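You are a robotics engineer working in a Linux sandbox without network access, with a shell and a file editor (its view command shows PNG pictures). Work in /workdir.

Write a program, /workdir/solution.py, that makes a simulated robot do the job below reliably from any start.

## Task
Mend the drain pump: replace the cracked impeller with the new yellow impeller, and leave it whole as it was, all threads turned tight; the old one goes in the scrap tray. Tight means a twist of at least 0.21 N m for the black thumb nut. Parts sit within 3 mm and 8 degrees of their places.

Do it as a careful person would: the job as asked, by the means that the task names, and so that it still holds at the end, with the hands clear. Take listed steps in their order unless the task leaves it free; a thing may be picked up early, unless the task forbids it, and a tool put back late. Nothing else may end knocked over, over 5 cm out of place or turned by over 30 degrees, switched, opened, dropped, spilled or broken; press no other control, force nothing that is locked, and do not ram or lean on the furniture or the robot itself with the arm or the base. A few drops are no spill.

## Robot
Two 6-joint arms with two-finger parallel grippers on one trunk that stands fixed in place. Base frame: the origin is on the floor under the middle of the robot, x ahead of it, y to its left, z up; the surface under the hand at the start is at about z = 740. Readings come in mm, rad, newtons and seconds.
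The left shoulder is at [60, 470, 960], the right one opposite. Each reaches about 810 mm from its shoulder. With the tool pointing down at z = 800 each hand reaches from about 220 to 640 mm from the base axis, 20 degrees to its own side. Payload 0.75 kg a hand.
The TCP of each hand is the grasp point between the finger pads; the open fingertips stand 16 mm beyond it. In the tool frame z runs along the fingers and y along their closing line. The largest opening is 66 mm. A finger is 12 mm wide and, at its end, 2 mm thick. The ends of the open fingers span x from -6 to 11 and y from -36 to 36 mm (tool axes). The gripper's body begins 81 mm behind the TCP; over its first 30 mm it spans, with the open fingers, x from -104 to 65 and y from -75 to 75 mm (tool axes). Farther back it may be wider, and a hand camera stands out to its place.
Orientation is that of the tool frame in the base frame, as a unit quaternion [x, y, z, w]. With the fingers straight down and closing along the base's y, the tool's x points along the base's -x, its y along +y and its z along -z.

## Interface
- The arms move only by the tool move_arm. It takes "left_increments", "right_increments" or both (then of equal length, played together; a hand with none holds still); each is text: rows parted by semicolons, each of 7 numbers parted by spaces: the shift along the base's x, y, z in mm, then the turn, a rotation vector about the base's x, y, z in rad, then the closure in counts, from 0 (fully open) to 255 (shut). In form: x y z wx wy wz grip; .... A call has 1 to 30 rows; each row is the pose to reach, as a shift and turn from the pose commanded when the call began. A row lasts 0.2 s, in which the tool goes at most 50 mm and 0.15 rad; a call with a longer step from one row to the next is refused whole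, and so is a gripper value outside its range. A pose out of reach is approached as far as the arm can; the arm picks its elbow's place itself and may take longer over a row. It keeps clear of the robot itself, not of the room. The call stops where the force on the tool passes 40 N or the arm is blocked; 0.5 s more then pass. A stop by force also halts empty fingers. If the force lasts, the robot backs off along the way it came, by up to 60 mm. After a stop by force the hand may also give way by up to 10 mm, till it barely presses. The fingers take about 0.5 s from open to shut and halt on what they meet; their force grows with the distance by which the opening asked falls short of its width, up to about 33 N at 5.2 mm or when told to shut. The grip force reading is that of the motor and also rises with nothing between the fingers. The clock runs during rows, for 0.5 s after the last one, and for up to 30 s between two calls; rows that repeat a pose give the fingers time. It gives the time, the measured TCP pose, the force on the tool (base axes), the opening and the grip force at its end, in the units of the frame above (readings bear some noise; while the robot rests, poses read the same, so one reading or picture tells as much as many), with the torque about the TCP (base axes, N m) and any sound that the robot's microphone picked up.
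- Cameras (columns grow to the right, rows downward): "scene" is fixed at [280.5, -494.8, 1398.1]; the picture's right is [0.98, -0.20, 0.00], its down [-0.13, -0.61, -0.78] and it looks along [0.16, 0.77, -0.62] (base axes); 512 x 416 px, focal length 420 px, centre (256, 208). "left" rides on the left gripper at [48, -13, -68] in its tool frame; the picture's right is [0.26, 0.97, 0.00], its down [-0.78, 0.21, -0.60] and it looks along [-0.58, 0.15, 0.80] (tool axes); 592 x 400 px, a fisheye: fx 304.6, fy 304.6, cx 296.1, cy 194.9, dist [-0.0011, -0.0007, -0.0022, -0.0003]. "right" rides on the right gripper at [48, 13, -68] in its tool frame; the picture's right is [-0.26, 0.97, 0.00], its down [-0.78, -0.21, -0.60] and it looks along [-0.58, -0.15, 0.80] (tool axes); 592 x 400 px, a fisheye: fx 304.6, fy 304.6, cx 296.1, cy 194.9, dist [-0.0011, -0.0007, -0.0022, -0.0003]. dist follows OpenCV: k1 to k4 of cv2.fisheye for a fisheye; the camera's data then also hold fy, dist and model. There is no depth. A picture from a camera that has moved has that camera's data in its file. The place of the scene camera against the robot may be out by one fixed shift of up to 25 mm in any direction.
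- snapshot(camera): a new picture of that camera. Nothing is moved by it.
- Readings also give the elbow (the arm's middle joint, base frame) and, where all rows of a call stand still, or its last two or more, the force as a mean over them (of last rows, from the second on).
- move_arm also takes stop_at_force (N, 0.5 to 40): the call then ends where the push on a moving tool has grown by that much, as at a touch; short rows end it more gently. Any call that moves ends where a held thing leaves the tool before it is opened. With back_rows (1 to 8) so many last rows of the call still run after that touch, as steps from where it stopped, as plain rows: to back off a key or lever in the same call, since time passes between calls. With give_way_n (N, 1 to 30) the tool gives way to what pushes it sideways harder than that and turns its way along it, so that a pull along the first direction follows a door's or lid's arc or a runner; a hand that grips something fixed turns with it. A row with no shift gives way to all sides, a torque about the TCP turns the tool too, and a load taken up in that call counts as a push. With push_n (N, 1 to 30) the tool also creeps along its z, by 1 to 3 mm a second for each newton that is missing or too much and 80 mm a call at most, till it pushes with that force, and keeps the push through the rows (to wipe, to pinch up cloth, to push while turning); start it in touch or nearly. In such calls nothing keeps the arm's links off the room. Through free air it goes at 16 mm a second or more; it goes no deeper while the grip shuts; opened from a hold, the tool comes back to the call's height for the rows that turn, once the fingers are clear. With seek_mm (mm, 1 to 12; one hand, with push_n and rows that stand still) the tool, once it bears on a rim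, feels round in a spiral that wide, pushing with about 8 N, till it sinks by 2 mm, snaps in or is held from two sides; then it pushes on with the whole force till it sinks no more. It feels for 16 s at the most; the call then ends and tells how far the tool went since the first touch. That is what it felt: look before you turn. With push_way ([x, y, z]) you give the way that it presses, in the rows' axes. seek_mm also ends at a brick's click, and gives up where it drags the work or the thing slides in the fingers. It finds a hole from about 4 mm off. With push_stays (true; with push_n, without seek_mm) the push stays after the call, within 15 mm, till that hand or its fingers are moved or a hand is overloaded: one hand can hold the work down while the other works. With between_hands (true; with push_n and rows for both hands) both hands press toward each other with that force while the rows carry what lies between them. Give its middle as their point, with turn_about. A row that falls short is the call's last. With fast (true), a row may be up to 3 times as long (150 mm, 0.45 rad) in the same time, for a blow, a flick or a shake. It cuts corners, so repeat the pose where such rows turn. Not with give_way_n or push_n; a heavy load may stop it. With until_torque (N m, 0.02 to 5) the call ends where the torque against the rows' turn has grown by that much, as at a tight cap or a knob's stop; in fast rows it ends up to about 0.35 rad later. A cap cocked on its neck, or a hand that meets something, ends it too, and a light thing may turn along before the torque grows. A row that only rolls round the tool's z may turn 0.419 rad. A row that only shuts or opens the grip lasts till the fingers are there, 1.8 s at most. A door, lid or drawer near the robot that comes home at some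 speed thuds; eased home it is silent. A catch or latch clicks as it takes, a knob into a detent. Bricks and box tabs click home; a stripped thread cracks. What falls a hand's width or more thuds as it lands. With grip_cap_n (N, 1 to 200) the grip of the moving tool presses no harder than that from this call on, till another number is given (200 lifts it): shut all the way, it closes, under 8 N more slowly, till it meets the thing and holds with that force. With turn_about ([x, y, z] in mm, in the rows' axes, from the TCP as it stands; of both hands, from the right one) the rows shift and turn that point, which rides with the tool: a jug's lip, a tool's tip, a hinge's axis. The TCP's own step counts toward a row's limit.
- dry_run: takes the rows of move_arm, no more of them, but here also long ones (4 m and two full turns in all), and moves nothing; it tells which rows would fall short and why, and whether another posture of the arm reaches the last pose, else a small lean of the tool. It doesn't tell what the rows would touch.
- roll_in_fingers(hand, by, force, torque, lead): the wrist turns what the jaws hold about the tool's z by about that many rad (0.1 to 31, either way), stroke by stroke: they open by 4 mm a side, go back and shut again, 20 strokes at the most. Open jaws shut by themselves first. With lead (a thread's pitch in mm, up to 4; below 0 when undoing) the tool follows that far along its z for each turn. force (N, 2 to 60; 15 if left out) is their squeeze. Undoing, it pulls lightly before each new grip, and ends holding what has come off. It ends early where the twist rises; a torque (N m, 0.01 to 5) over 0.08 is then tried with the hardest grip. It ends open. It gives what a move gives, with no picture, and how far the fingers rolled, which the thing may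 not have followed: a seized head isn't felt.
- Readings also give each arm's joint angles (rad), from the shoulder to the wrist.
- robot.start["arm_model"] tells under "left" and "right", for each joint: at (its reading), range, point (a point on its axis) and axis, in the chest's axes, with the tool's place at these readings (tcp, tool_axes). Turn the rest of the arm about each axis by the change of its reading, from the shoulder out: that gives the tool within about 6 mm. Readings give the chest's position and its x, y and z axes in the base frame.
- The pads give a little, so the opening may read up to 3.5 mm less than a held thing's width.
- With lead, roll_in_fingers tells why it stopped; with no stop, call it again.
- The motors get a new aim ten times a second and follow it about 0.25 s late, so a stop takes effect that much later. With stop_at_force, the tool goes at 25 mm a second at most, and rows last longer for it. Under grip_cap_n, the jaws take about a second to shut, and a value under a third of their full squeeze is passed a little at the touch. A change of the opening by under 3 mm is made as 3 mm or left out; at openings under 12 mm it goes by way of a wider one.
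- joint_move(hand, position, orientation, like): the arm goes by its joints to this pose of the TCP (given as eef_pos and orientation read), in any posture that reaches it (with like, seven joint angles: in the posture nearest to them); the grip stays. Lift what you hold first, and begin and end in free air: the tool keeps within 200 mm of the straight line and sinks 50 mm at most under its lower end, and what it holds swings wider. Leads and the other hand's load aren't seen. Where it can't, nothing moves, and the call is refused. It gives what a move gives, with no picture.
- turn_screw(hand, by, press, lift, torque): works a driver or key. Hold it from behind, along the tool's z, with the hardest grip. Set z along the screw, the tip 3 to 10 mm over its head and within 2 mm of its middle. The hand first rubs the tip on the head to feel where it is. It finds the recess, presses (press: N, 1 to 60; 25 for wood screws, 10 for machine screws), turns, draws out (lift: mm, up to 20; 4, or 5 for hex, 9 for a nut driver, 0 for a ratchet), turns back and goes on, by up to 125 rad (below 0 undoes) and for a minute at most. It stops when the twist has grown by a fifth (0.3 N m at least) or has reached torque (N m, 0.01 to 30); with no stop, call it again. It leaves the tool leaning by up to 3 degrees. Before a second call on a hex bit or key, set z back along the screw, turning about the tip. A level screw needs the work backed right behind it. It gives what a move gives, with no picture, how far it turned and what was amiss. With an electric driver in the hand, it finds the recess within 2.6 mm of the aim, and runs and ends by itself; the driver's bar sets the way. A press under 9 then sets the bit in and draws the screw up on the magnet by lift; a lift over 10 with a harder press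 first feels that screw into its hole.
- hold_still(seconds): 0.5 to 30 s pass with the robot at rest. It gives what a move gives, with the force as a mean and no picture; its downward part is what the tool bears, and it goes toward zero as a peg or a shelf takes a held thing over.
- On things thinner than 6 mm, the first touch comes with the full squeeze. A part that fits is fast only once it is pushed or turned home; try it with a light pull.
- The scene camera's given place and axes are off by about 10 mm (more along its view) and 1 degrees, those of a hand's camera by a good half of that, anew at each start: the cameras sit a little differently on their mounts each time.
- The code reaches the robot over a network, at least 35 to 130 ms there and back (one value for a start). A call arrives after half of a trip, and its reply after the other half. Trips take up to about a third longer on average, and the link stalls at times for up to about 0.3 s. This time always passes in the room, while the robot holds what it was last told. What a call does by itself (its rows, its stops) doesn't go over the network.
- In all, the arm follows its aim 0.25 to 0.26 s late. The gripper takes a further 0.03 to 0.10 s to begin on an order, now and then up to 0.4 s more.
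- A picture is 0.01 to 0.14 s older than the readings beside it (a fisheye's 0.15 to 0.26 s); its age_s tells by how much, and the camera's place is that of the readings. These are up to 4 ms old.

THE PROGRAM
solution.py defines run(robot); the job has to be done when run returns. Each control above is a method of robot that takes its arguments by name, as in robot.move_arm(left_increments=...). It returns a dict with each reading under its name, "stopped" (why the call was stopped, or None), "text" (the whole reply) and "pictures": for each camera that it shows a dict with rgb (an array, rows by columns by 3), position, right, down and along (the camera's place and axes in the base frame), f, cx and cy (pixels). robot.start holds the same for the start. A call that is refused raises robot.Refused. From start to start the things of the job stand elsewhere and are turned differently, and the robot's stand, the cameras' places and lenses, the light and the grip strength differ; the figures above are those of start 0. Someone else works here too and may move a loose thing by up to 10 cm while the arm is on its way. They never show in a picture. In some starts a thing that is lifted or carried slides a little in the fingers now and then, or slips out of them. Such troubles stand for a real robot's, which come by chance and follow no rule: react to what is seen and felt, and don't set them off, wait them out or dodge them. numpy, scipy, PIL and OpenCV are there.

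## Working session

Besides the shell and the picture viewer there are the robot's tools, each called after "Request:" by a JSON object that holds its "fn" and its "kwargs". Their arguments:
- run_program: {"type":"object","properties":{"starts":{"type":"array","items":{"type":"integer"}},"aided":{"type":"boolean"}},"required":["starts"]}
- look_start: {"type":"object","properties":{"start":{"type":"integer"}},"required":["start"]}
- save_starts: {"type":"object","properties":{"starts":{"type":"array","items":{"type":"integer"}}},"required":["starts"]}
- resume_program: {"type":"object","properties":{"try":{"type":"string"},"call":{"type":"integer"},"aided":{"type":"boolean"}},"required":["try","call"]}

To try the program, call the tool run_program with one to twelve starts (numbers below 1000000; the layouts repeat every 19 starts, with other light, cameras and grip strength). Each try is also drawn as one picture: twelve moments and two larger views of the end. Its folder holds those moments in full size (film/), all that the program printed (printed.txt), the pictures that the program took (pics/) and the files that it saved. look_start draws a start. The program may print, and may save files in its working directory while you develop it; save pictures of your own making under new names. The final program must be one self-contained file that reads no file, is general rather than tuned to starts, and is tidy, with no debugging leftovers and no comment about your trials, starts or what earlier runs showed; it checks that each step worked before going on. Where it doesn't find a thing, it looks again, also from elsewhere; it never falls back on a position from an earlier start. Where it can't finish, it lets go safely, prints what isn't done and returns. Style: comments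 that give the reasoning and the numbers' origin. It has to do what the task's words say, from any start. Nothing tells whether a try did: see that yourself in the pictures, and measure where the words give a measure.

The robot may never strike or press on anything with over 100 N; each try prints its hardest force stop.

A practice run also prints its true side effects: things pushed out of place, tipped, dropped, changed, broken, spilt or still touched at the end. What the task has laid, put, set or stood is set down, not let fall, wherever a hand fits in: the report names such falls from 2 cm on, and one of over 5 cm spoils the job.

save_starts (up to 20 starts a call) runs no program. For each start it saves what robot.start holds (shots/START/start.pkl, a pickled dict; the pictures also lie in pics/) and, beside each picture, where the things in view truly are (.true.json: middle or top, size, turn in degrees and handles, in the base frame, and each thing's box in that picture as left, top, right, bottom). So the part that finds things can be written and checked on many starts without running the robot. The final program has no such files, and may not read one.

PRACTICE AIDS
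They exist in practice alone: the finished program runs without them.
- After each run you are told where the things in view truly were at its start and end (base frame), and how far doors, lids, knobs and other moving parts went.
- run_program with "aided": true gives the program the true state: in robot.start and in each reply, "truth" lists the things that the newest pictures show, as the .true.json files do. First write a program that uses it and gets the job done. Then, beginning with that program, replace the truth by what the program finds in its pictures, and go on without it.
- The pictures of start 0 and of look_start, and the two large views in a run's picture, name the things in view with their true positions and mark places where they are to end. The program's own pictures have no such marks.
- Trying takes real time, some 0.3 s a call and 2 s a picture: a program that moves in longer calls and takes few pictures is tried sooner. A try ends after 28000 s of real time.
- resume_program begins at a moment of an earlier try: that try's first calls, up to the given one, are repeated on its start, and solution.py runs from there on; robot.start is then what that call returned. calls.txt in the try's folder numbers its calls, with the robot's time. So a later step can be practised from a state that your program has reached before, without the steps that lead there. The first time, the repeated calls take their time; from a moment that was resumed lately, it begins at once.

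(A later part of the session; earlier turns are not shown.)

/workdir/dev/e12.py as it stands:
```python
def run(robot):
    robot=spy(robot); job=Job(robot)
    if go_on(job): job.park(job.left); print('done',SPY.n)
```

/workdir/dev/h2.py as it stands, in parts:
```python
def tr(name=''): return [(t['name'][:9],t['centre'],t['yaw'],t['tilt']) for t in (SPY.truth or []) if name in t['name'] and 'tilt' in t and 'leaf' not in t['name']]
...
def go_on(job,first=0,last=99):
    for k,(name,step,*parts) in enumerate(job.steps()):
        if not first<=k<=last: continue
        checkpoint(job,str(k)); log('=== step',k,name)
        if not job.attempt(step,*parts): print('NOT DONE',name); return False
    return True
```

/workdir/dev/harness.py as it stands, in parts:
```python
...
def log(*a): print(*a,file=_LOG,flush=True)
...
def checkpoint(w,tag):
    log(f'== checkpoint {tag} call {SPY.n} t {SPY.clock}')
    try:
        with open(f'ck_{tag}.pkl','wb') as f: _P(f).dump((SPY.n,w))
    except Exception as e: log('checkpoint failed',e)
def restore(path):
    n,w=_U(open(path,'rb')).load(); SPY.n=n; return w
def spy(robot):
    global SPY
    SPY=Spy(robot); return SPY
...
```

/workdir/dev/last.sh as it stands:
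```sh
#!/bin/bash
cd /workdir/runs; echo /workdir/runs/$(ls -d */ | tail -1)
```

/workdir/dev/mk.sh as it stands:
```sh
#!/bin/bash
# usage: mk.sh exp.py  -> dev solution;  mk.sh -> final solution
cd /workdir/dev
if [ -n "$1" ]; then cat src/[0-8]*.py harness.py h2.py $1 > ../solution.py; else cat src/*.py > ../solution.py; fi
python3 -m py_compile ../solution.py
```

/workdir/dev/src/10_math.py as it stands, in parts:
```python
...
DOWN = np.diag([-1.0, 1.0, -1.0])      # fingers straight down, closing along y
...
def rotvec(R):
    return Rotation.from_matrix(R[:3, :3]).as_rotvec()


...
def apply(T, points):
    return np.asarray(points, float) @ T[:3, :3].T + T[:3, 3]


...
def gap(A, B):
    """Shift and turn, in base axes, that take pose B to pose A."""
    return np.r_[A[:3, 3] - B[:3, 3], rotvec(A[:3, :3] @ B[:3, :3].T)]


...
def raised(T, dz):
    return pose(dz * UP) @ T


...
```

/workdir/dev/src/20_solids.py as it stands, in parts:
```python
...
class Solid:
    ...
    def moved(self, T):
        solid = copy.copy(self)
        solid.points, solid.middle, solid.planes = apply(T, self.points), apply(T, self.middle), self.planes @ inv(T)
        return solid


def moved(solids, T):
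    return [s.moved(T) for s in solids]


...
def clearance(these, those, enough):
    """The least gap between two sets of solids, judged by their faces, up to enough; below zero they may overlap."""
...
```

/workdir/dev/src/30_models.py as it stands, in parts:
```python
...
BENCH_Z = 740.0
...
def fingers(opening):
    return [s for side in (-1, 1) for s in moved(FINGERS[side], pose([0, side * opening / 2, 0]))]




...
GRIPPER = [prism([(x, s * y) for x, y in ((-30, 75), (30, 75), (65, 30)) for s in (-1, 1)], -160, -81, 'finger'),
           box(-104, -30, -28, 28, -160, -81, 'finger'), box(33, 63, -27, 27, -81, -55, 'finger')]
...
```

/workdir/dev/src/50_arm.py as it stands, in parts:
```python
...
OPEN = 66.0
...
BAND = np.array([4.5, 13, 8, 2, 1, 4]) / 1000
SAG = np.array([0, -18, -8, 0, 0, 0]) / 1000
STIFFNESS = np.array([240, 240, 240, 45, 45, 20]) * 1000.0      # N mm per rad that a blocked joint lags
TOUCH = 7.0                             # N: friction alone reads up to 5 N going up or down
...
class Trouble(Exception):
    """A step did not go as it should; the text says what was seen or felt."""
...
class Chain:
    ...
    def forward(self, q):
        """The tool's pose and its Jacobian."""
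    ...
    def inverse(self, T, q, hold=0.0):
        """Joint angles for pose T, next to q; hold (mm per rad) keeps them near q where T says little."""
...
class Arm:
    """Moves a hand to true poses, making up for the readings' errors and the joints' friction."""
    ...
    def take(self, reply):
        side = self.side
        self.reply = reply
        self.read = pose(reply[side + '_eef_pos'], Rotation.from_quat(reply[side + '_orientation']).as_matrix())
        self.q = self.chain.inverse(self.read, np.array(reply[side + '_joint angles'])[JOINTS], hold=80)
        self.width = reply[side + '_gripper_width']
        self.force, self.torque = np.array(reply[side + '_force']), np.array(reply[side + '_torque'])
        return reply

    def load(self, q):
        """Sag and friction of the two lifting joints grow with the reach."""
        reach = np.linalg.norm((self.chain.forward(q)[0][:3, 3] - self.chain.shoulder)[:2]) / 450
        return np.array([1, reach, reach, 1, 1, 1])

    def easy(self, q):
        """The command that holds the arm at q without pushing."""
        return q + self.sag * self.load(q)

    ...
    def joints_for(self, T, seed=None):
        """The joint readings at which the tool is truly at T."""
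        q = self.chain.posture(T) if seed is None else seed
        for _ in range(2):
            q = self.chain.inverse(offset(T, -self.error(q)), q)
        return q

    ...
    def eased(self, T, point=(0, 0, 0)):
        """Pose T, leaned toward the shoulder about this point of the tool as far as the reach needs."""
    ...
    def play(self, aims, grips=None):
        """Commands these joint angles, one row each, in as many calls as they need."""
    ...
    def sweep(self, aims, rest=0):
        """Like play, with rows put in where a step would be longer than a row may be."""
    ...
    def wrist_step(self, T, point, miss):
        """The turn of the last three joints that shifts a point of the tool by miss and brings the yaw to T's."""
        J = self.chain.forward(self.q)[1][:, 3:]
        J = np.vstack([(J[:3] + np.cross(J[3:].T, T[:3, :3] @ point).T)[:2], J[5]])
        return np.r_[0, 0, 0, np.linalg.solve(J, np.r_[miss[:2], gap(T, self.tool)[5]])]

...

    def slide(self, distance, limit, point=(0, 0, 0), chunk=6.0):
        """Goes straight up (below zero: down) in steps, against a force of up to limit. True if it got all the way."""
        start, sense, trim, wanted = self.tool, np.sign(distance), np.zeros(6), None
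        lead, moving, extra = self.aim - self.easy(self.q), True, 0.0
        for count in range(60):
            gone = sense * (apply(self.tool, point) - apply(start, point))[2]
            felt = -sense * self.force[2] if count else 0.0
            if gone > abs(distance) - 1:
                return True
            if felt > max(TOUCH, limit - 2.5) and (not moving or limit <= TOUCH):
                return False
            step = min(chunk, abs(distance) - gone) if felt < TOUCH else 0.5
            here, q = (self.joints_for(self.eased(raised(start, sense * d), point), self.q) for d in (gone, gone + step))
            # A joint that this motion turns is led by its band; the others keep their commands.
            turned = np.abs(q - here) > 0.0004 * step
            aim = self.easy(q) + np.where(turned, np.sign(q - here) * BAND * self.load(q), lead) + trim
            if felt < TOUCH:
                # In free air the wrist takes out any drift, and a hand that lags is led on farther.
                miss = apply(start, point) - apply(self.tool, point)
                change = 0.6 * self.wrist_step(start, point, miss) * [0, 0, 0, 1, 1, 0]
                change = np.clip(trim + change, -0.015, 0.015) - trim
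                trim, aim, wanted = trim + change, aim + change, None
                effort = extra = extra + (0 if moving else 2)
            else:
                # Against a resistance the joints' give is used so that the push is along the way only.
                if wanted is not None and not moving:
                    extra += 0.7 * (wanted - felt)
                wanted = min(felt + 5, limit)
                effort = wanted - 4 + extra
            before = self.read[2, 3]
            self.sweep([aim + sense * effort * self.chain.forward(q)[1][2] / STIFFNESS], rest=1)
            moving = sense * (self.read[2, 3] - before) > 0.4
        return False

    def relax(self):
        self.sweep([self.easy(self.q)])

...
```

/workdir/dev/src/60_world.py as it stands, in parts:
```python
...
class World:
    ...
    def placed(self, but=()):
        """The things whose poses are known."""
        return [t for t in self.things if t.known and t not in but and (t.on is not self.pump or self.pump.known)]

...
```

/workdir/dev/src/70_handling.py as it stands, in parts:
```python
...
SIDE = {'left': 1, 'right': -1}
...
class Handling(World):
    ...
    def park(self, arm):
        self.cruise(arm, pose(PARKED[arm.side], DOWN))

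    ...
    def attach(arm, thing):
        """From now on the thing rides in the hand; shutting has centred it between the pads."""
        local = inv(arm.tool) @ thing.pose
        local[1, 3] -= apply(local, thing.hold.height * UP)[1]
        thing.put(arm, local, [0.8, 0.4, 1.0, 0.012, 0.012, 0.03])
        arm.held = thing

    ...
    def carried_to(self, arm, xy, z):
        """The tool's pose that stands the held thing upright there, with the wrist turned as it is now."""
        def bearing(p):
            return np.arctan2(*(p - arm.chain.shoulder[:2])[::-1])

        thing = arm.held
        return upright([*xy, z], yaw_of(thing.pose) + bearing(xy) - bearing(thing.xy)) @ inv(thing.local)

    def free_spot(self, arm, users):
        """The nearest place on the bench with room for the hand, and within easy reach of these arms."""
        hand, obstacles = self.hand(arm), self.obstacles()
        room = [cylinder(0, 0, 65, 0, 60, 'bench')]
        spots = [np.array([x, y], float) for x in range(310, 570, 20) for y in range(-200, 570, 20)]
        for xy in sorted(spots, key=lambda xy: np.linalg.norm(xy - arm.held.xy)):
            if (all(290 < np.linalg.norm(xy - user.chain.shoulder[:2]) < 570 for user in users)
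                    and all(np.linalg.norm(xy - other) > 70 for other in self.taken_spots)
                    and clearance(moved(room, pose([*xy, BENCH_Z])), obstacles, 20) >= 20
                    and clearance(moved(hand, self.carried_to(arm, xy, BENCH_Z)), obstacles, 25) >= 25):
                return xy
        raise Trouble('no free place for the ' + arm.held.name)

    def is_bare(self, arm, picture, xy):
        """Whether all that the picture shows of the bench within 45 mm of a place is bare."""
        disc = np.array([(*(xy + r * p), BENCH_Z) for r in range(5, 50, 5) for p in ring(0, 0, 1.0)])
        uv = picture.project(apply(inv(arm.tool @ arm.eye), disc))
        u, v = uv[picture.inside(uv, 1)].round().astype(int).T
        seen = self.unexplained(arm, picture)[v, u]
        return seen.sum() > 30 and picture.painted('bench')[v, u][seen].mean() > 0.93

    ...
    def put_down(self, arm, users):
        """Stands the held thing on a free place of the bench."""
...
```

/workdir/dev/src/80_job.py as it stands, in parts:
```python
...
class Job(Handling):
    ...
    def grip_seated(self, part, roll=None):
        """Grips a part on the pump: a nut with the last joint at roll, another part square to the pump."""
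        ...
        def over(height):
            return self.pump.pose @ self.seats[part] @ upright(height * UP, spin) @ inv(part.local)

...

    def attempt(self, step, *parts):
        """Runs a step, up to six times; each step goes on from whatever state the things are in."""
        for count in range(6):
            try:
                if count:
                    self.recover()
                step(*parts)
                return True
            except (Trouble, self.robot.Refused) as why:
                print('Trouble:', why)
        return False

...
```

```bash
cd /workdir/dev; cat >> h2.py <<'EOF'
_pl=Arm.play
def _p(self,aims,grips=None):
    try: _pl(self,aims,grips)
    finally: log('      lead',gap(self.chain.forward(aims[-1])[0],self.read)[:3].round(1),'dq',((aims[-1]-self.q)*1000).round(0))
Arm.play=_p
EOF
cat > e13.py <<'EOF'
def run(robot):
    robot=spy(robot); job=restore('/workdir/runs/019_start4/ck_5.pkl')
    for a in job.arms: a.robot=robot
    arm=job.left
    job.grip_seated(job.old); job.attach(arm,job.old)
    checkpoint(job,'g')
    # continuous pull in rows
    q0=arm.q.copy(); a0=arm.aim.copy(); J=arm.chain.forward(q0)[1]
    say2=lambda t: log(t,arm.read[:3,3],arm.force)
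    try:
        for k in range(10):
            rows=[]
            for e in np.linspace(k*5,k*5+5,4)[1:]:
                rows.append(a0+e*J[2]/STIFFNESS)
            arm.play(rows); say2('pull %d'%(k*5+5))
            if arm.read[2,3]>875: break
    except Trouble as e: log('!',e)
EOF
./mk.sh e13.py
```

```text
(no output)
```

Request:
{"fn": "resume_program", "kwargs": {"try": "019_start4", "call": 184, "aided": true}}

```text
start 4: the program ran to its end; ended at 316 s after 18 calls; force stops 0; side effects: drain worn is still touched; picture: runs/020_start4/film.png
truly, at the start (base frame, mm): yellow impeller middle [367.0, 51.0, 754.0], turned 63.0 degrees; pump housing middle [506.0, 200.0, 846.0], turned -90.0 degrees; black thumb nut middle [478.0, 254.0, 856.0], turned -90.0 degrees; black thumb nut middle [478.0, 146.0, 856.0], turned -90.0 degrees; drain scrap top [428.0, -159.0, 744.0], turned -90.0 degrees; scrap tray middle [428.0, -159.0, 755.0], turned -90.0 degrees
truly, at the end (base frame, mm): yellow impeller middle [367.0, 51.0, 754.0], turned 63.0 degrees; pump housing middle [349.0, 263.0, 768.0], turned -95.0 degrees; black thumb nut middle [472.0, 384.0, 748.0], turned 42.0 degrees; black thumb nut middle [335.0, 164.0, 748.0], turned 5.0 degrees; cracked impeller middle [491.0, 200.0, 841.0], turned -90.0 degrees; drain scrap top [428.0, -159.0, 744.0], turned -90.0 degrees; pump leaflet middle [802.0, 220.0, 873.0], turned -77.0 degrees; scrap tray middle [428.0, -159.0, 755.0], turned -90.0 degrees
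```

```bash
cd $(/workdir/dev/last.sh); grep -A100 'checkpoint g' log.txt | cut -c1-200
```

```text
== checkpoint g call 192 t 304.5
  #193 305.7 move_arm l  p[489.2, 199.2, 854.8] w13.6 g32.6 F[-2.8, 0.9, -0.5] T[-0.14, -0.06, -0.1]  
      lead [ 5.9 -0.  13. ] dq [ -5. -19. -12.  -3.   2.   5.]
pull 5 [489.2 199.2 854.8] [-2.8  0.9 -0.5]
  #194 306.9 move_arm l  p[489.2, 199.2, 854.8] w13.6 g32.7 F[-0.4, -1.5, -3.6] T[-0.11, 0.03, -0.06]  
      lead [ 8.2 -1.4 20.1] dq [ -5. -30. -18.  -4.   2.   5.]
pull 10 [489.2 199.2 854.8] [-0.4 -1.5 -3.6]
  #195 308.1 move_arm l  p[489.0, 199.2, 854.9] w13.6 g33.2 F[-7.4, 3.1, -12.4] T[-0.1, -0.11, -0.12]  
      lead [10.6 -2.6 27.2] dq [ -5. -40. -23.  -5.   1.   3.]
pull 15 [489.  199.2 854.9] [ -7.4   3.1 -12.4]
  #196 309.2 move_arm l  p[489.1, 199.1, 854.9] w13.6 g33.3 F[-2.6, 0.6, -13.4] T[-0.08, -0.03, -0.1]  
      lead [12.6 -3.8 34.5] dq [ -5. -51. -28.  -5.   1.   3.]
pull 20 [489.1 199.1 854.9] [ -2.6   0.6 -13.4]
  #197 310.4 move_arm l  p[489.0, 199.1, 855.1] w13.6 g33.4 F[2.1, -2.5, -17.4] T[0.07, 0.12, -0.06]  
      lead [14.8 -4.9 41.5] dq [ -6. -61. -34.  -4.  -0.   1.]
pull 25 [489.  199.1 855.1] [  2.1  -2.5 -17.4]
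  #198 311.6 move_arm l  p[489.0, 199.1, 855.5] w13.6 g33.2 F[-4.2, 0.3, -22.3] T[0.05, -0.09, 0.07]  
      lead [16.7 -6.  48.5] dq [ -7. -72. -38.  -3.  -3.   0.]
pull 30 [489.  199.1 855.5] [ -4.2   0.3 -22.3]
  #199 312.8 move_arm l  p[489.3, 198.9, 856.5] w13.6 g33.2 F[-0.8, -1.5, -21.1] T[0.01, 0.08, -0.03]  
      lead [18.3 -6.8 54.9] dq [ -7. -83. -40.  -4.  -6.  -1.]
pull 35 [489.3 198.9 856.5] [ -0.8  -1.5 -21.1]
  #200 314.0 move_arm l  p[489.4, 198.8, 856.8] w13.6 g32.5 F[5.6, -5.1, -21.2] T[0.18, 0.28, 0.12]  
      lead [19.9 -7.7 62. ] dq [ -7. -94. -44.  -4.  -8.  -2.]
pull 40 [489.4 198.8 856.8] [  5.6  -5.1 -21.2]
  #201 315.2 move_arm l  p[489.7, 198.8, 859.0] w13.6 g33.5 F[-1.9, 0.7, -27.3] T[-0.01, 0.02, 0.0]  
      lead [21.3 -8.6 67.3] dq [  -7. -103.  -44.   -5.  -15.    1.]
pull 45 [489.7 198.8 859. ] [ -1.9   0.7 -27.3]
  #202 316.3 move_arm l  p[489.8, 198.7, 859.0] w13.6 g32.8 F[1.0, -3.7, -27.1] T[0.0, 0.16, 0.06]  
      lead [22.8 -9.4 74.8] dq [  -7. -114.  -49.   -4.  -16.   -2.]
pull 50 [489.8 198.7 859. ] [  1.   -3.7 -27.1]
```

```bash
cd /workdir/dev; cat > e13.py <<'EOF'
def run(robot):
    robot=spy(robot); job=restore('/workdir/runs/020_start4/ck_g.pkl')
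    arm=job.left
    for k in range(8):
        r=arm.take(robot.move_arm(left_increments='; '.join(['0 0 0 0 0 0 255']*3),push_n=30,push_way=[0,0,1]))
        log('pull',arm.read[:3,3],np.degrees(rotvec(arm.read[:3,:3]@DOWN)),arm.force,tr('cracked'))
        if arm.read[2,3]>875: break
    robot.hold_still(seconds=1)
    r=arm.take(robot.move_arm(left_increments='; '.join(['0 0 0 0 0 0 255']*3)))
EOF
./mk.sh e13.py
```

```text
(no output)
```

Request:
{"fn": "resume_program", "kwargs": {"try": "020_start4", "call": 192, "aided": true}}

```text
start 4: the program ran to its end; ended at 311 s after 5 calls; force stops 0; side effects: none; picture: runs/021_start4/film.png
truly, at the start (base frame, mm): yellow impeller middle [367.0, 51.0, 754.0], turned 63.0 degrees; pump housing middle [506.0, 200.0, 846.0], turned -90.0 degrees; black thumb nut middle [478.0, 254.0, 856.0], turned -90.0 degrees; black thumb nut middle [478.0, 146.0, 856.0], turned -90.0 degrees; drain scrap top [428.0, -159.0, 744.0], turned -90.0 degrees; scrap tray middle [428.0, -159.0, 755.0], turned -90.0 degrees
truly, at the end (base frame, mm): yellow impeller middle [367.0, 51.0, 754.0], turned 63.0 degrees; pump housing middle [349.0, 263.0, 768.0], turned -95.0 degrees; black thumb nut middle [472.0, 384.0, 748.0], turned 42.0 degrees; black thumb nut middle [335.0, 164.0, 748.0], turned 5.0 degrees; cracked impeller middle [491.0, 201.0, 840.0], turned -100.0 degrees; drain scrap top [428.0, -159.0, 744.0], turned -90.0 degrees; pump leaflet middle [802.0, 220.0, 873.0], turned -77.0 degrees; scrap tray middle [428.0, -159.0, 755.0], turned -90.0 degrees
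```

```bash
cd $(/workdir/dev/last.sh); cut -c1-420 log.txt
```

```text
  #193 305.7 move_arm l {'push_n': 30, 'push_way': [0, 0, 1]} p[488.4, 199.6, 855.0] w13.6 g33.1 F[1.7, -2.2, -14.9] T[-0.22, -0.33, -0.1]  
pull [488.4 199.6 855. ] [ 2.06 -0.57  2.52] [  1.7  -2.2 -14.9] [('cracked i', [490.0, 200.0, 837.0], -90.0, 1)]
  #194 306.9 move_arm l {'push_n': 30, 'push_way': [0, 0, 1]} p[486.7, 199.7, 859.0] w13.6 g32.6 F[2.2, -2.6, -26.9] T[-0.37, -0.43, -0.07]  
pull [486.7 199.7 859. ] [2.41 0.34 2.52] [  2.2  -2.6 -26.9] [('cracked i', [489.0, 201.0, 839.0], -93.0, 6)]
  #195 308.4 move_arm l {'push_n': 30, 'push_way': [0, 0, 1]} p[485.1, 200.9, 879.7] w0.0 g26.2 F[-1.0, 0.6, 2.6] T[0.04, 0.09, -0.02] stopped in row 3 (left hand): the held thing left the tool; the commanded pose is now the measured one ['stopped in row 3 (left hand): the held thing left the tool; the commanded pose is now the measured one']
pull [485.1 200.9 879.7] [2.75 0.69 2.64] [-1.   0.6  2.6] [('cracked i', [491.0, 201.0, 840.0], -100.0, 6)]
  #197 311.1 move_arm l  p[485.1, 200.9, 879.6] w0.0 g25.8 F[-0.2, -0.1, 2.5] T[0.01, 0.09, 0.0]  
```

```bash
cd /workdir/dev; cat > e13.py <<'EOF'
def run(robot):
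    robot=spy(robot); job=restore('/workdir/runs/019_start4/ck_2.pkl')
    arm=job.left
    job.grip_seated(job.nuts[1],0)
    checkpoint(job,'g')
    for sense in (-1,1):
        arm.relax()
        q0=arm.q.copy(); a0=arm.aim.copy(); J=arm.chain.forward(q0)[1]
        try:
            for k in range(1,20):
                arm.play([a0+sense*k*5*J[2]/STIFFNESS]*3)
                tq=J.T@np.r_[arm.force,arm.torque*1000]/1000
                log('pull',sense*k*5,arm.read[:3,3],arm.force,'tau',tq.round(1),'dq',((arm.aim-arm.easy(arm.q))*1000).round(0),arm.width)
                if abs(arm.force[2])>36: break
        except Trouble as e: log('!',e)
EOF
./mk.sh e13.py
```

```text
(no output)
```

Request:
{"fn": "resume_program", "kwargs": {"try": "019_start4", "call": 51, "aided": true}}

```text
start 4: the program ran to its end; ended at 98 s after 29 calls; force stops 0; side effects: drain nut1 is still touched; picture: runs/022_start4/film.png
truly, at the start (base frame, mm): yellow impeller middle [367.0, 51.0, 754.0], turned 63.0 degrees; pump housing middle [506.0, 200.0, 846.0], turned -90.0 degrees; black thumb nut middle [478.0, 254.0, 856.0], turned -90.0 degrees; black thumb nut middle [478.0, 146.0, 856.0], turned -90.0 degrees; drain scrap top [428.0, -159.0, 744.0], turned -90.0 degrees; scrap tray middle [428.0, -159.0, 755.0], turned -90.0 degrees
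truly, at the end (base frame, mm): yellow impeller middle [367.0, 51.0, 754.0], turned 63.0 degrees; pump housing middle [506.0, 200.0, 846.0], turned -90.0 degrees; black thumb nut middle [478.0, 254.0, 856.0], turned -90.0 degrees; black thumb nut middle [478.0, 146.0, 856.0], turned -89.0 degrees; drain scrap top [428.0, -159.0, 744.0], turned -90.0 degrees; pump leaflet middle [802.0, 220.0, 873.0], turned -77.0 degrees; scrap tray middle [428.0, -159.0, 755.0], turned -90.0 degrees
```

```bash
cd $(/workdir/dev/last.sh); grep -E '^(pull|!)' log.txt | cut -c1-220; grep -B1 -A1 blocked log.txt | cut -c1-200
```

```text
pull -5 [478.1 145.1 869.8] [ 5.7 -5.2  6.8] tau [ 0.3 -4.1 -3.9 -0.  -1.4  0. ] dq [ 1. 12.  4. -0.  3.  1.] 26.4
pull -10 [478.  145.1 869.8] [-4.   4.   6.1] tau [-0.4 -2.7 -0.2 -0.1  1.1 -0. ] dq [ 1. 24.  9.  1.  3.  1.] 26.4
pull -15 [478.1 145.1 869.8] [-3.   3.5 10.8] tau [-0.5 -5.4 -2.  -0.2  0.8  0. ] dq [ 1. 34. 16.  1.  3.  1.] 26.4
pull -20 [478.2 145.1 869.7] [ 0.6  0.6 17.6] tau [-0.5 -9.3 -5.1 -0.2 -0.   0. ] dq [ 1. 45. 22.  2.  3.  1.] 26.4
pull -25 [478.2 145.2 869.7] [-3.9  3.3 22.3] tau [ -0.1 -11.4  -5.1  -0.1   0.9  -0. ] dq [ 1. 56. 28.  3.  3.  1.] 26.4
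pull -30 [478.2 145.2 869.6] [-3.5  4.6 23.7] tau [ -0.8 -12.2  -5.4  -0.4   1.    0. ] dq [ 1. 67. 34.  3.  4. -0.] 26.4
pull -35 [478.3 145.2 869.5] [ 1.2 -0.7 31.6] tau [ -0.  -16.8  -9.5  -0.2  -0.2  -0.1] dq [ 1. 78. 40.  4.  4. -0.] 26.4
pull -40 [478.4 145.3 869.6] [-0.9  1.6 34.9] tau [ -0.4 -18.4  -9.7  -0.4   0.3   0. ] dq [ 1. 89. 46.  5.  4.  0.] 26.4
pull -45 [477.4 146.2 863.1] [-4.8  4.7 34.3] tau [ -0.2 -17.6  -8.1  -0.7   1.3  -0.2] dq [ 2. 92. 44.  5. 12.  4.] 26.4
pull -50 [477.3 146.2 863.1] [ 0.2  1.  37.9] tau [ -0.3 -20.  -10.9  -0.6   0.1  -0.2] dq [  2. 103.  50.   6.  12.   6.] 26.4
pull 5 [476.9 146.  863.4] [-2.4  1.9 -6.6] tau [ 0.   4.   2.9 -0.2  0.8 -0.1] dq [ -2. -11.  -4.   3.  -3.  -2.] 26.1
pull 10 [476.7 146.  863.8] [ -5.9   4.9 -12.7] tau [-0.1  7.5  5.9 -0.3  1.6  0. ] dq [ -2. -22. -10.   1.  -5.  -2.] 26.1
pull 15 [476.7 145.9 863.8] [ -2.6   1.5 -13. ] tau [ 0.3  7.2  4.6  0.1  0.6 -0.1] dq [ -2. -33. -15.   0.  -5.  -1.] 26.1
pull 20 [476.7 145.9 863.8] [  1.3  -2.  -15.2] tau [ 0.5  8.   3.9  0.  -0.3 -0.1] dq [ -2. -44. -21.  -0.  -5.  -1.] 26.1
pull 25 [476.6 145.9 863.9] [ -3.    1.5 -22.9] tau [ 0.4 12.4  7.5  0.2  0.6 -0. ] dq [ -2. -55. -28.  -1.  -5.  -1.] 26.1
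pull 30 [476.6 145.9 863.9] [ -2.2   0.5 -24.9] tau [ 0.5 13.3  7.6  0.4  0.3  0. ] dq [ -2. -66. -34.  -2.  -5.  -1.] 26.1
pull 35 [476.5 145.8 864. ] [  0.1  -0.9 -29.9] tau [ 0.4 15.9  8.6  0.3  0.1 -0. ] dq [ -3. -77. -39.  -3.  -5.  -1.] 26.1
pull 40 [476.5 145.9 864.1] [ -2.9   1.4 -34.3] tau [ 0.4 18.4 10.7  0.4  0.6 -0. ] dq [ -2. -88. -45.  -4.  -5.   1.] 26.1
pull 45 [476.5 145.9 864.1] [  1.2  -1.7 -36.7] tau [ 0.3 19.2 10.   0.4 -0.4 -0. ] dq [ -2. -99. -51.  -4.  -5.   1.] 26.1
```

```bash
cd /workdir/dev; cat > e13.py <<'EOF'
def run(robot):
    robot=spy(robot); job=restore('/workdir/runs/020_start4/ck_g.pkl')
    arm=job.left
    arm.relax()
    try:
        e=0
        for k in range(1,24):
            e=min(e+(8 if e<24 else 2),60)
            J=arm.chain.forward(arm.q)[1]
            if k==1: q0=arm.q.copy(); T0=arm.read.copy()
            q=arm.chain.inverse(raised(T0,arm.read[2,3]-T0[2,3]),arm.q)
            arm.play([arm.easy(q)+e*J[2]/STIFFNESS]*4)
            log('pull',e,arm.read[:3,3],np.degrees(rotvec(arm.read[:3,:3]@DOWN)).round(1),arm.force,'dq',((arm.aim-arm.easy(arm.q))*1000).round(0),arm.width,tr('cracked'), [l for l in arm.reply['text'].split('\n') if 'mean' in l])
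            if arm.read[2,3]>875: break
    except Trouble as e: log('!',e)
EOF
./mk.sh e13.py
```

```text
(no output)
```

Request:
{"fn": "resume_program", "kwargs": {"try": "020_start4", "call": 192, "aided": true}}

```text
start 4: the program ran to its end; ended at 326 s after 16 calls; force stops 0; side effects: drain worn is still touched; picture: runs/023_start4/film.png
truly, at the start (base frame, mm): yellow impeller middle [367.0, 51.0, 754.0], turned 63.0 degrees; pump housing middle [506.0, 200.0, 846.0], turned -90.0 degrees; black thumb nut middle [478.0, 254.0, 856.0], turned -90.0 degrees; black thumb nut middle [478.0, 146.0, 856.0], turned -90.0 degrees; drain scrap top [428.0, -159.0, 744.0], turned -90.0 degrees; scrap tray middle [428.0, -159.0, 755.0], turned -90.0 degrees
truly, at the end (base frame, mm): yellow impeller middle [367.0, 51.0, 754.0], turned 63.0 degrees; pump housing middle [349.0, 263.0, 768.0], turned -95.0 degrees; black thumb nut middle [472.0, 384.0, 748.0], turned 42.0 degrees; black thumb nut middle [335.0, 164.0, 748.0], turned 5.0 degrees; cracked impeller middle [491.0, 200.0, 845.0], turned -90.0 degrees; drain scrap top [428.0, -159.0, 744.0], turned -90.0 degrees; pump leaflet middle [802.0, 220.0, 873.0], turned -77.0 degrees; scrap tray middle [428.0, -159.0, 755.0], turned -90.0 degrees
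```

```bash
cd $(/workdir/dev/last.sh); grep -E '^(pull|!)' log.txt | cut -c1-260; grep -B1 -A1 blocked log.txt | cut -c1-200
```

```text
pull 8 [489.  199.1 854.9] [ 1.6 -0.9  2.5] [ 4.3 -2.4 -9.4] dq [  0. -17.  -8.  -2.  -2.   0.] 13.6 [('cracked i', [490.0, 200.0, 837.0], -90.0, 0)] ['left_mean force: [1.45, -1.33, -9.45]', 'right_mean force: [3.94, 2.41, 0.64]']
pull 16 [489.  199.1 854.9] [ 1.6 -0.9  2.5] [  0.5  -0.6 -13.2] dq [  0. -34. -18.  -3.  -1.   0.] 13.6 [('cracked i', [490.0, 200.0, 837.0], -90.0, 0)] ['left_mean force: [1.38, -0.83, -13.27]', 'right_mean force: [4.3, 2.58, 0.31]']
pull 24 [489.  199.1 854.9] [ 1.6 -0.9  2.5] [ -0.4  -0.9 -20.5] dq [  0. -52. -26.  -4.  -2.   0.] 13.6 [('cracked i', [490.0, 200.0, 837.0], -90.0, 0)] ['left_mean force: [0.47, -0.65, -20.27]', 'right_mean force: [4.19, 2.66, 0.34]']
pull 26 [489.2 199.  855.7] [ 1.7 -0.9  2.5] [  6.4  -4.3 -19.3] dq [ -0. -56. -26.  -3.  -6.  -0.] 13.6 [('cracked i', [490.0, 200.0, 837.0], -90.0, 0)] ['left_mean force: [5.21, -3.38, -20.73]', 'right_mean force: [3.99, 2.62, 0.19]']
pull 28 [489.1 199.  855.8] [ 1.7 -0.9  2.5] [ -0.6  -1.7 -24.2] dq [ -0. -61. -28.  -4.  -4.  -0.] 13.6 [('cracked i', [490.0, 200.0, 837.0], -90.0, 0)] ['left_mean force: [0.53, -0.98, -23.55]', 'right_mean force: [3.98, 2.4, 0.42]']
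pull 30 [489.3 199.1 856.7] [ 1.7 -0.9  2.5] [  0.3  -0.3 -25.2] dq [ -0. -65. -28.  -4.  -7.  -0.] 13.6 [('cracked i', [490.0, 200.0, 838.0], -90.0, 0)] ['left_mean force: [-0.04, -0.17, -24.53]', 'right_mean force: [4.01, 2.42, 0.41]']
pull 32 [489.4 199.  856.8] [ 1.7 -0.9  2.5] [  1.3  -0.7 -24.8] dq [ -0. -71. -31.  -4.  -6.  -0.] 13.6 [('cracked i', [490.0, 200.0, 839.0], -90.0, 0)] ['left_mean force: [1.29, -0.59, -24.55]', 'right_mean force: [3.78, 2.62, 0.39]']
pull 34 [489.6 198.8 858.4] [ 1.8 -0.9  2.5] [  5.   -3.7 -23.5] dq [ -1. -75. -28.  -3. -11.  -1.] 13.6 [('cracked i', [490.0, 200.0, 840.0], -90.0, 0)] ['left_mean force: [3.02, -2.7, -24.24]', 'right_mean force: [3.9, 2.67, 0.14]']
pull 36 [489.9 199.  860.5] [ 1.9 -0.8  2.5] [  2.3  -1.6 -24.5] dq [ -0. -81. -25.  -3. -18.  -1.] 13.6 [('cracked i', [491.0, 200.0, 842.0], -90.0, 0)] ['left_mean force: [1.78, -1.8, -24.44]', 'right_mean force: [4.06, 2.27, 0.61]']
pull 38 [489.9 199.  860.6] [ 1.9 -0.8  2.5] [  5.6  -3.7 -24.6] dq [ -0. -88. -30.  -3. -12.  -1.] 13.6 [('cracked i', [491.0, 200.0, 842.0], -90.0, 1)] ['left_mean force: [5.54, -4.13, -25.02]', 'right_mean force: [4.16, 2.38, 0.15]']
pull 40 [489.9 198.9 860.8] [ 1.9 -0.8  2.5] [ 11.   -8.5 -24.8] dq [ -1. -93. -32.  -3. -13.  -1.] 13.6 [('cracked i', [491.0, 200.0, 843.0], -90.0, 1)] ['left_mean force: [10.43, -7.21, -24.99]', 'right_mean force: [4.21, 2.27, 0.13]']
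pull 42 [489.9 198.9 861. ] [ 1.9 -0.8  2.5] [  7.8  -5.1 -27.9] dq [ -1. -97. -34.  -4. -12.  -1.] 13.6 [('cracked i', [491.0, 200.0, 843.0], -90.0, 1)] ['left_mean force: [7.29, -5.67, -27.27]', 'right_mean force: [4.2, 2.16, 0.15]']
pull 44 [490.4 198.2 862.7] [ 2.1 -0.7  2.5] [  7.9  -5.7 -23.7] dq [  -1. -103.  -28.   -4.  -21.   -1.] 13.6 [('cracked i', [491.0, 200.0, 845.0], -90.0, 1)] ['left_mean force: [7.62, -5.54, -25.53]', 'right_mean force: [3.97, 2.05, 0.44]']
! stopped in row 4 (left hand): the arm was blocked; the commanded pose is now the measured one
pull 44 [490.4 198.2 862.7] [ 2.1 -0.7  2.5] [  7.9  -5.7 -23.7] dq [  -1. -103.  -28.   -4.  -21.   -1.] 13.6 [('cracked i', [491.0, 200.0, 845.0], -90.0, 1)] ['left_mean force: [7.62, -5.54, -25.53]
  #207 324.7 move_arm l  p[490.3, 198.5, 863.3] w13.6 g32.9 F[3.8, -2.5, 2.0] T[0.07, 0.1, 0.07] stopped in row 4 (left hand): the arm was blocked; the commanded pose is now the measured one ['stops s
  #208 325.5 joint_move l {'hand': 'left', 'position': [494.5365834256328, 195.50953574000738, 878.1780653880883], 'orientation': [-0.024045763620527814, 0.9995275890211563, 0.007711100306511079, 0.01
      lead [ 19.6 -11.5  82. ] dq [  -2. -130.  -46.   -0.  -14.   -3.]
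! stopped in row 4 (left hand): the arm was blocked; the commanded pose is now the measured one
```

```bash
cd /workdir/dev; python3 - <<'EOF'
import re
p='src/50_arm.py'; s=open(p).read()
a=s.index('    def slide('); b=s.index('    def relax(')
s=s[:a]+'''    def slide(self, distance, limit, point=(0, 0, 0), chunk=6.0):
        """Goes straight up (below zero: down) in steps, against a force of up to limit. True if it got all the way."""
        start, sense, trim, effort = self.tool, np.sign(distance), np.zeros(6), 0.0
        lead, moving, felt = self.aim - self.easy(self.q), True, 0.0
        for _ in range(60):
            gone = sense * (apply(self.tool, point) - apply(start, point))[2]
            if gone > abs(distance) - 1:
                return True
            if felt > max(TOUCH, limit - 2) and (not moving or limit <= TOUCH) or effort > limit + 12:
                return False
            if felt < TOUCH:
                # In free air a joint that this motion turns is led by its band, and the wrist takes out any drift.
                step = min(chunk, abs(distance) - gone)
                here, q = (self.joints_for(self.eased(raised(start, sense * d), point), self.q) for d in (gone, gone + step))
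                miss = apply(start, point) - apply(self.tool, point)
                trim = np.clip(trim + 0.6 * self.wrist_step(start, point, miss) * [0, 0, 0, 1, 1, 0], -0.015, 0.015)
                turned = np.abs(q - here) > 0.0004 * step
                aim = self.easy(q) + np.where(turned, np.sign(q - here) * BAND * self.load(q), lead) + trim
                effort = 0.0 if moving and effort > TOUCH else effort + 1.5 * (not moving)
            else:
                # Against a resistance each joint leads by just what a force along the way takes, so nothing is canted.
                aim = self.easy(self.q)
                effort = max(effort + 3 * (not moving), min(felt + 4, limit))
            push = np.clip(sense * effort * self.chain.forward(self.q)[1][2] / STIFFNESS, -MOST_LEAD, MOST_LEAD)
            before = self.read[2, 3]
            self.sweep([aim + push], rest=2)
            moving, felt = sense * (self.read[2, 3] - before) > 0.5, -sense * self.force[2]
        return False

'''+s[b:]
s=s.replace("STIFFNESS = np.array([240, 240, 240, 45, 45, 20]) * 1000.0      # N mm per rad that a blocked joint lags",
"STIFFNESS = np.array([195, 195, 195, 45, 45, 20]) * 1000.0      # N mm per rad that a blocked joint lags\nMOST_LEAD = np.array([0.05, 0.09, 0.07, 0.05, 0.05, 0.05])      # with more, the robot takes the arm for blocked")
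s=s.replace("self.force, self.torque = np.array(reply[side + '_force']), np.array(reply[side + '_torque'])",
"self.force = np.array(reply.get(side + '_mean force', reply[side + '_force']))\n        self.torque = np.array(reply[side + '_torque'])")
open(p,'w').write(s)

p='src/70_handling.py'; s=open(p).read()
a=s.index('    def free_spot('); b=s.index('    def is_bare(')
s=s[:a]+'''    def free_spot(self, arm, users):
        """A roomy place on the bench that these arms reach; the strip that both reach is kept for handing over."""
        bodies = [moved(t.solids, t.pose) for t in self.placed() if t.on is None] + [self.leaflet] * bool(self.leaflet)
        outlines = [cv2.convexHull(np.vstack([s.points[:, :2] for s in body]).astype(np.float32)) for body in bodies]
        radius, options = np.linalg.norm(arm.held.points[:, :2], axis=1).max(), []
        for xy in np.mgrid[280:600:15, -300:600:15].reshape(2, -1).T.astype(float):
            reach = [np.linalg.norm(xy - user.chain.shoulder[:2]) for user in users]
            if 270 < min(reach) and max(reach) < 590 and all(np.linalg.norm(xy - p) > 60 for p in self.taken_spots):
                room = min([-cv2.pointPolygonTest(o, tuple(xy), True) for o in outlines] + [999]) - radius
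                in_the_way = max(0, 200 - SIDE[arm.side] * xy[1]) if len(set(users)) == 1 else 0
                cost = 0.1 * np.linalg.norm(xy - arm.held.xy) + 0.3 * in_the_way + 0.5 * max(0, max(reach) - 550)
                if room > 15:
                    options.append((cost - min(room, 75), xy))
        hand, obstacles = GRIPPER + fingers(OPEN), self.obstacles()
        for _, xy in sorted(options, key=lambda option: option[0]):
            if clearance(moved(hand, self.carried_to(arm, xy, BENCH_Z)), obstacles, 12) >= 12:
                return xy
        raise Trouble('no free place for the ' + arm.held.name)

'''+s[b:]
open(p,'w').write(s)
EOF
./mk.sh e12.py
```

```text
(no output)
```

Request:
{"fn": "run_program", "kwargs": {"starts": [4], "aided": true}}

```text
start 4: the program ran to its end; ended at 738 s after 512 calls; force stops 0; side effects: none; picture: runs/024_start4/film.png
truly, at the start (base frame, mm): yellow impeller middle [367.0, 51.0, 754.0], turned 63.0 degrees; pump housing middle [506.0, 200.0, 846.0], turned -90.0 degrees; black thumb nut middle [478.0, 254.0, 856.0], turned -90.0 degrees; black thumb nut middle [478.0, 146.0, 856.0], turned -90.0 degrees; drain scrap top [428.0, -159.0, 744.0], turned -90.0 degrees; scrap tray middle [428.0, -159.0, 755.0], turned -90.0 degrees
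truly, at the end (base frame, mm): pump housing middle [506.0, 200.0, 846.0], turned -90.0 degrees; black thumb nut middle [478.0, 254.0, 856.0], turned -167.0 degrees; black thumb nut middle [478.0, 146.0, 856.0], turned 169.0 degrees; cracked impeller middle [428.0, -156.0, 758.0], turned -146.0 degrees; drain scrap top [428.0, -159.0, 744.0], turned -90.0 degrees; scrap tray middle [428.0, -159.0, 755.0], turned -90.0 degrees
done 512
```

```bash
cd $(/workdir/dev/last.sh); grep -E '^(>|!|===)' log.txt | awk '/step 5/{f=1} f' | grep -vE 'travel|regrip|settle|look (left|right) ->  $' | cut -c1-250 | head -90
```

```text
=== step 5 scrap the cracked impeller
> #190 (7) grip left cracked impeller  ->  
> #195 (5) slide 20.5 35.0  -> True (array([ 0.06, -0.5 , -7.41]), array([499.8, 184. , 905. ]))
> #196 (6) draw_off cracked impeller 15.5 ->  
> #199 (2) look left ->  ('cracked impeller', 'local', array([ 1.1, -0.1, 29.1]), array([-0.,  1.,  0.]), 'rel', array([-207.4, -225.7,  -38.4]), [('yellow im', [367.0, 51.0, 754.0], 63.0, 0), ('cracked i', [284.0, -26.0, 797.0], -124.0, 2)])
> #203 (2) slide -15.1 7.0  -> False (array([-4.41,  9.64,  7.68]), array([281.3, -28.2, 770.5]))
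> #206 (6) lower left 740.0 ->  
> #206 (10) put_down left  ->  
> #211 (0) find right  cracked impeller -> True (array([285.9, -25.9, 740. ]), 57, [('yellow im', [367.0, 51.0, 754.0], 63.0, 0), ('cracked i', [289.0, -23.0, 754.0], -123.0, 0)])
> #215 (0) find right  cracked impeller -> True (array([286.8, -26. , 740. ]), 57, [('yellow im', [367.0, 51.0, 754.0], 63.0, 0), ('cracked i', [289.0, -23.0, 754.0], -123.0, 0)])
> #220 (5) grip right cracked impeller  ->  
> #223 (2) look right ->  ('cracked impeller', 'local', array([ 0.2,  0. , 31.9]), array([0., 0., 7.]), 'rel', array([-203. , -225.1,  -55.7]), [('yellow im', [367.0, 51.0, 754.0], 63.0, 0), ('cracked i', [290.0, -22.0, 781.0], -124.0, 0)])
> #223 (17) pick cracked impeller ->  
> #226 (2) look right ->  ('cracked impeller', 'local', array([ 0.3,  0. , 32.1]), array([0., 0., 7.]), 'rel', array([ -81.1, -362.5,   47.3]), [('yellow im', [367.0, 51.0, 754.0], 63.0, 0), ('cracked i', [410.0, -160.0, 884.0], -145.0, 0)])
> #226 (0) find right  scrap tray -> True (array([ 428.8, -160.7,  739.9]), 90, [('scrap tra', [428.0, -159.0, 755.0], -90.0, 0)])
> #229 (2) look right ->  ('cracked impeller', 'local', array([ 0.3,  0. , 32. ]), array([-0.,  0.,  7.]), 'rel', array([ -61. , -362. ,  -26.9]), [('yellow im', [367.0, 51.0, 754.0], 63.0, 0), ('cracked i', [430.0, -160.0, 809.0], -147.0, 0)])
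> #233 (2) slide -16.4 7.0  -> False (array([-2.66, -2.86,  7.42]), array([ 427.3, -158. ,  776.3]))
> #236 (6) lower right 744.0 ->  
=== step 6 fit the yellow impeller
> #241 (0) find left  yellow impeller -> True (array([367. ,  50.7, 740. ]), 63, [('yellow im', [367.0, 51.0, 754.0], 63.0, 0), ('cracked i', [428.0, -156.0, 758.0], -146.0, 0)])
> #245 (0) find left  yellow impeller -> True (array([366.5,  51.8, 740.1]), 63, [('yellow im', [367.0, 51.0, 754.0], 63.0, 0), ('cracked i', [428.0, -156.0, 758.0], -146.0, 0)])
> #254 (9) grip left yellow impeller  ->  
> #257 (2) look left ->  ('yellow impeller', 'local', array([-0.3, -0. , 30.5]), array([ -0.,  -1., -90.]), 'rel', array([-123. , -150.9,  -54. ]), [('yellow im', [368.0, 49.0, 782.0], 63.0, 0), ('cracked i', [428.0, -156.0, 758.0], -146.0, 0)])
> #257 (21) pick yellow impeller ->  
> #261 (2) look left ->  ('yellow impeller', 'local', array([-0.2, -0.1, 30.1]), array([  0.,  -1., -90.]), 'rel', array([ 1.3,  2. , 43.8]), [('yellow im', [491.0, 202.0, 879.0], -90.0, 1), ('cracked i', [428.0, -156.0, 758.0], -146.0, 0)])
> #264 (2) look left ->  ('yellow impeller', 'local', array([-0.1, -0.2, 29.9]), array([  0.,  -1., -91.]), 'rel', array([ 1.6,  1.3, 22.5]), [('yellow im', [491.0, 201.0, 858.0], -90.0, 1), ('cracked i', [428.0, -156.0, 758.0], -146.0, 0)])
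> #277 (4) slide -9.0 35.0  -> True (array([ 2.69, -1.22,  9.01]), array([490.5, 199.3, 864. ]))
> #286 (9) slide -18.2 35.0  -> False (array([-1.47,  1.44, 36.52]), array([490.6, 200.1, 852. ]))
> #289 (2) look left ->  ('yellow impeller', 'local', array([-0.1,  0.1, 29.2]), array([  0.,  -1., -91.]), 'rel', array([-0.1,  0.1,  1.2]), [('yellow im', [490.0, 200.0, 837.0], -91.0, 0), ('cracked i', [428.0, -156.0, 758.0], -146.0, 0)])
> #289 (53) put_on yellow impeller 15.5 0.0 35.0 ->  
=== step 7 put the housing back
> #295 (0) find left  pump housing -> True (array([313.8, 366. , 740. ]), 9, [('pump hous', [330.0, 367.0, 768.0], -81.0, 0)])
> #299 (0) find left  pump housing -> True (array([313.6, 365.5, 740. ]), 9, [('pump hous', [330.0, 367.0, 768.0], -81.0, 0)])
> #304 (5) grip left pump housing  ->  
> #307 (2) look left ->  ('pump housing', 'local', array([-0.9, -0.1, 51.6]), array([ 0., -0., -0.]), 'rel', array([-180.5,  167.1,  -53.9]), [('pump hous', [327.0, 369.0, 791.0], -81.0, 0)])
> #307 (16) pick pump housing ->  
> #310 (2) look left ->  ('pump housing', 'local', array([-0.9, -0.1, 51.6]), array([ 0., -0.,  0.]), 'rel', array([-0.6, -0.8, 69.2]), [('pump hous', [506.0, 199.0, 915.0], -90.0, 0)])
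> #313 (2) look left ->  ('pump housing', 'local', array([-0.9, -0.1, 51.6]), array([ 0., -0., -0.]), 'rel', array([-1.2, -0.5, 50.2]), [('pump hous', [505.0, 199.0, 896.0], -90.0, 0)])
> #318 (3) slide -9.3 16.0  -> True (array([ 1.26, -0.27,  2.32]), array([488.4, 200.5, 908.6]))
> #325 (7) slide -45.3 16.0  -> False (array([ 1.7 , -0.37, 17.66]), array([489.1, 200.1, 869.8]))
> #328 (2) look left ->  ('pump housing', 'local', array([-0.8, -0.1, 51.6]), array([ 0., -0., -0.]), 'rel', array([ 0.3, -0.4,  0.5]), [('pump hous', [506.0, 200.0, 846.0], -90.0, 0)])
> #328 (37) put_on pump housing 44.0 0.0 16.0 ->  
=== step 8 screw on the first nut
> #334 (0) find left  first thumb nut -> True (array([475.1, 382.3, 740. ]), 6, [('black thu', [475.0, 381.0, 748.0], 43.0, 0), ('black thu', [329.0, 216.0, 748.0], 15.0, 0)])
> #338 (0) find left  first thumb nut -> True (array([475.4, 382.6, 740. ]), 0, [('black thu', [475.0, 381.0, 748.0], 43.0, 0), ('black thu', [329.0, 216.0, 748.0], 15.0, 0)])
> #345 (7) grip left first thumb nut  ->  
> #348 (2) look left ->  ('first thumb nut', 'local', array([-0.4, -0. , 18.9]), array([ -0.,   0., -12.]), 'rel', array([ -3.5, 128.2, -82.6]), [('black thu', [475.0, 382.0, 774.0], 43.0, 0), ('black thu', [329.0, 216.0, 748.0], 15.0, 0)])
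> #348 (18) pick first thumb nut ->  
> #352 (2) look left ->  ('first thumb nut', 'local', array([-0.4, -0. , 18.9]), array([ -0.,   0., -12.]), 'rel', array([ 0.3, -1.6, 41.8]), [('black thu', [478.0, 252.0, 899.0], -167.0, 1), ('black thu', [329.0, 216.0, 748.0], 15.0, 0)])
> #355 (2) look left ->  ('first thumb nut', 'local', array([-0.4, -0. , 18.9]), array([ -0.,   1., -12.]), 'rel', array([-0.7, -1.1, 21.5]), [('black thu', [477.0, 253.0, 878.0], -167.0, 1), ('black thu', [329.0, 216.0, 748.0], 15.0, 0)])
> #363 (3) slide -7.1 10.0  -> True (array([ 1.22, -0.58,  2.58]), array([479. , 253.8, 876.7]))
> #365 (2) slide -10.0 10.0  -> False (array([ 2.04, -1.  , 13.27]), array([479.3, 253.9, 872.4]))
> #368 (2) look left ->  ('first thumb nut', 'local', array([-0.4, -0. , 18.9]), array([ -0.,   1., -12.]), 'rel', array([0.1, 0.3, 5.8]), [('black thu', [478.0, 254.0, 862.0], -167.0, 0), ('black thu', [329.0, 216.0, 748.0], 15.0, 0)])
> #368 (38) put_on first thumb nut 14.0 6.0 10.0 2.9 ->  
=== step 9 screw on the second nut
> #422 (0) find left  second thumb nut -> True (array([329.2, 216.2, 740. ]), 7, [('black thu', [478.0, 254.0, 856.0], -167.0, 0), ('black thu', [329.0, 216.0, 748.0], 15.0, 0)])
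> #426 (0) find left  second thumb nut -> True (array([328.7, 216.2, 740. ]), -2, [('black thu', [478.0, 254.0, 856.0], -167.0, 0), ('black thu', [329.0, 216.0, 748.0], 15.0, 0)])
> #431 (5) grip left second thumb nut  ->  
> #434 (2) look left ->  ('second thumb nut', 'local', array([ 0.1,  0. , 21.6]), array([ -0.,   1., -41.]), 'rel', array([-149.5,   69. ,  -81.3]), [('black thu', [478.0, 254.0, 856.0], -167.0, 0), ('black thu', [331.0, 215.0, 775.0], 15.0, 1)])
> #434 (16) pick second thumb nut ->  
> #438 (2) look left ->  ('second thumb nut', 'local', array([ 0.1,  0. , 21.6]), array([ -0.,   1., -41.]), 'rel', array([ 0.2, -1.9, 41.2]), [('black thu', [478.0, 254.0, 856.0], -167.0, 0), ('black thu', [478.0, 144.0, 897.0], -176.0, 1)])
> #441 (2) look left ->  ('second thumb nut', 'local', array([ 0.1,  0. , 21.7]), array([ -0.,   1., -41.]), 'rel', array([ 0.5,  1.1, 20.1]), [('black thu', [478.0, 254.0, 856.0], -167.0, 0), ('black thu', [478.0, 148.0, 876.0], -175.0, 1)])
> #448 (4) slide -9.8 10.0  -> True (array([ 0.99, -1.39,  2.15]), array([480.1, 145.4, 879.6]))
> #450 (2) slide -10.2 10.0  -> False (array([-2.61,  2.58,  9.17]), array([480.1, 145.5, 875.9]))
> #453 (2) look left ->  ('second thumb nut', 'local', array([ 0.1,  0. , 21.7]), array([ -0.,   1., -41.]), 'rel', array([ 0.4, -0.2,  6.5]), [('black thu', [478.0, 254.0, 856.0], -167.0, 0), ('black thu', [478.0, 146.0, 862.0], -175.0, 0)])
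> #453 (35) put_on second thumb nut 14.0 6.0 10.0 2.9 ->  
```

```bash
cd /workdir/dev; python3 - <<'EOF'
p='src/80_job.py'; s=open(p).read()
s=s.replace('''    def attempt(self, step''','''    def withdraw(self):
        """Sets down whatever is still held and takes the hands clear."""
        for arm in self.arms:
            if arm.held:
                self.put_down(arm, [arm])
        if self.active:
            self.park(self.active)

    def attempt(self, step''')
open(p,'w').write(s)
open('src/90_run.py','w').write('''def run(robot):
    job = Job(robot)
    steps = job.steps()
    while steps and job.attempt(*steps[0][1:]):
        steps.pop(0)
    if not job.attempt(job.withdraw):
        steps.append(('take the hands clear',))
    print('Not done: ' + '; '.join(step[0] for step in steps) if steps else 'The pump is mended.')
''')
EOF
cat > e12.py <<'EOF'
def run(robot):
    robot=spy(robot); job=Job(robot)
    ok=go_on(job); job.attempt(job.withdraw); print('done' if ok else 'FAILED',SPY.n)
EOF
./mk.sh e12.py
```

```text
(no output)
```

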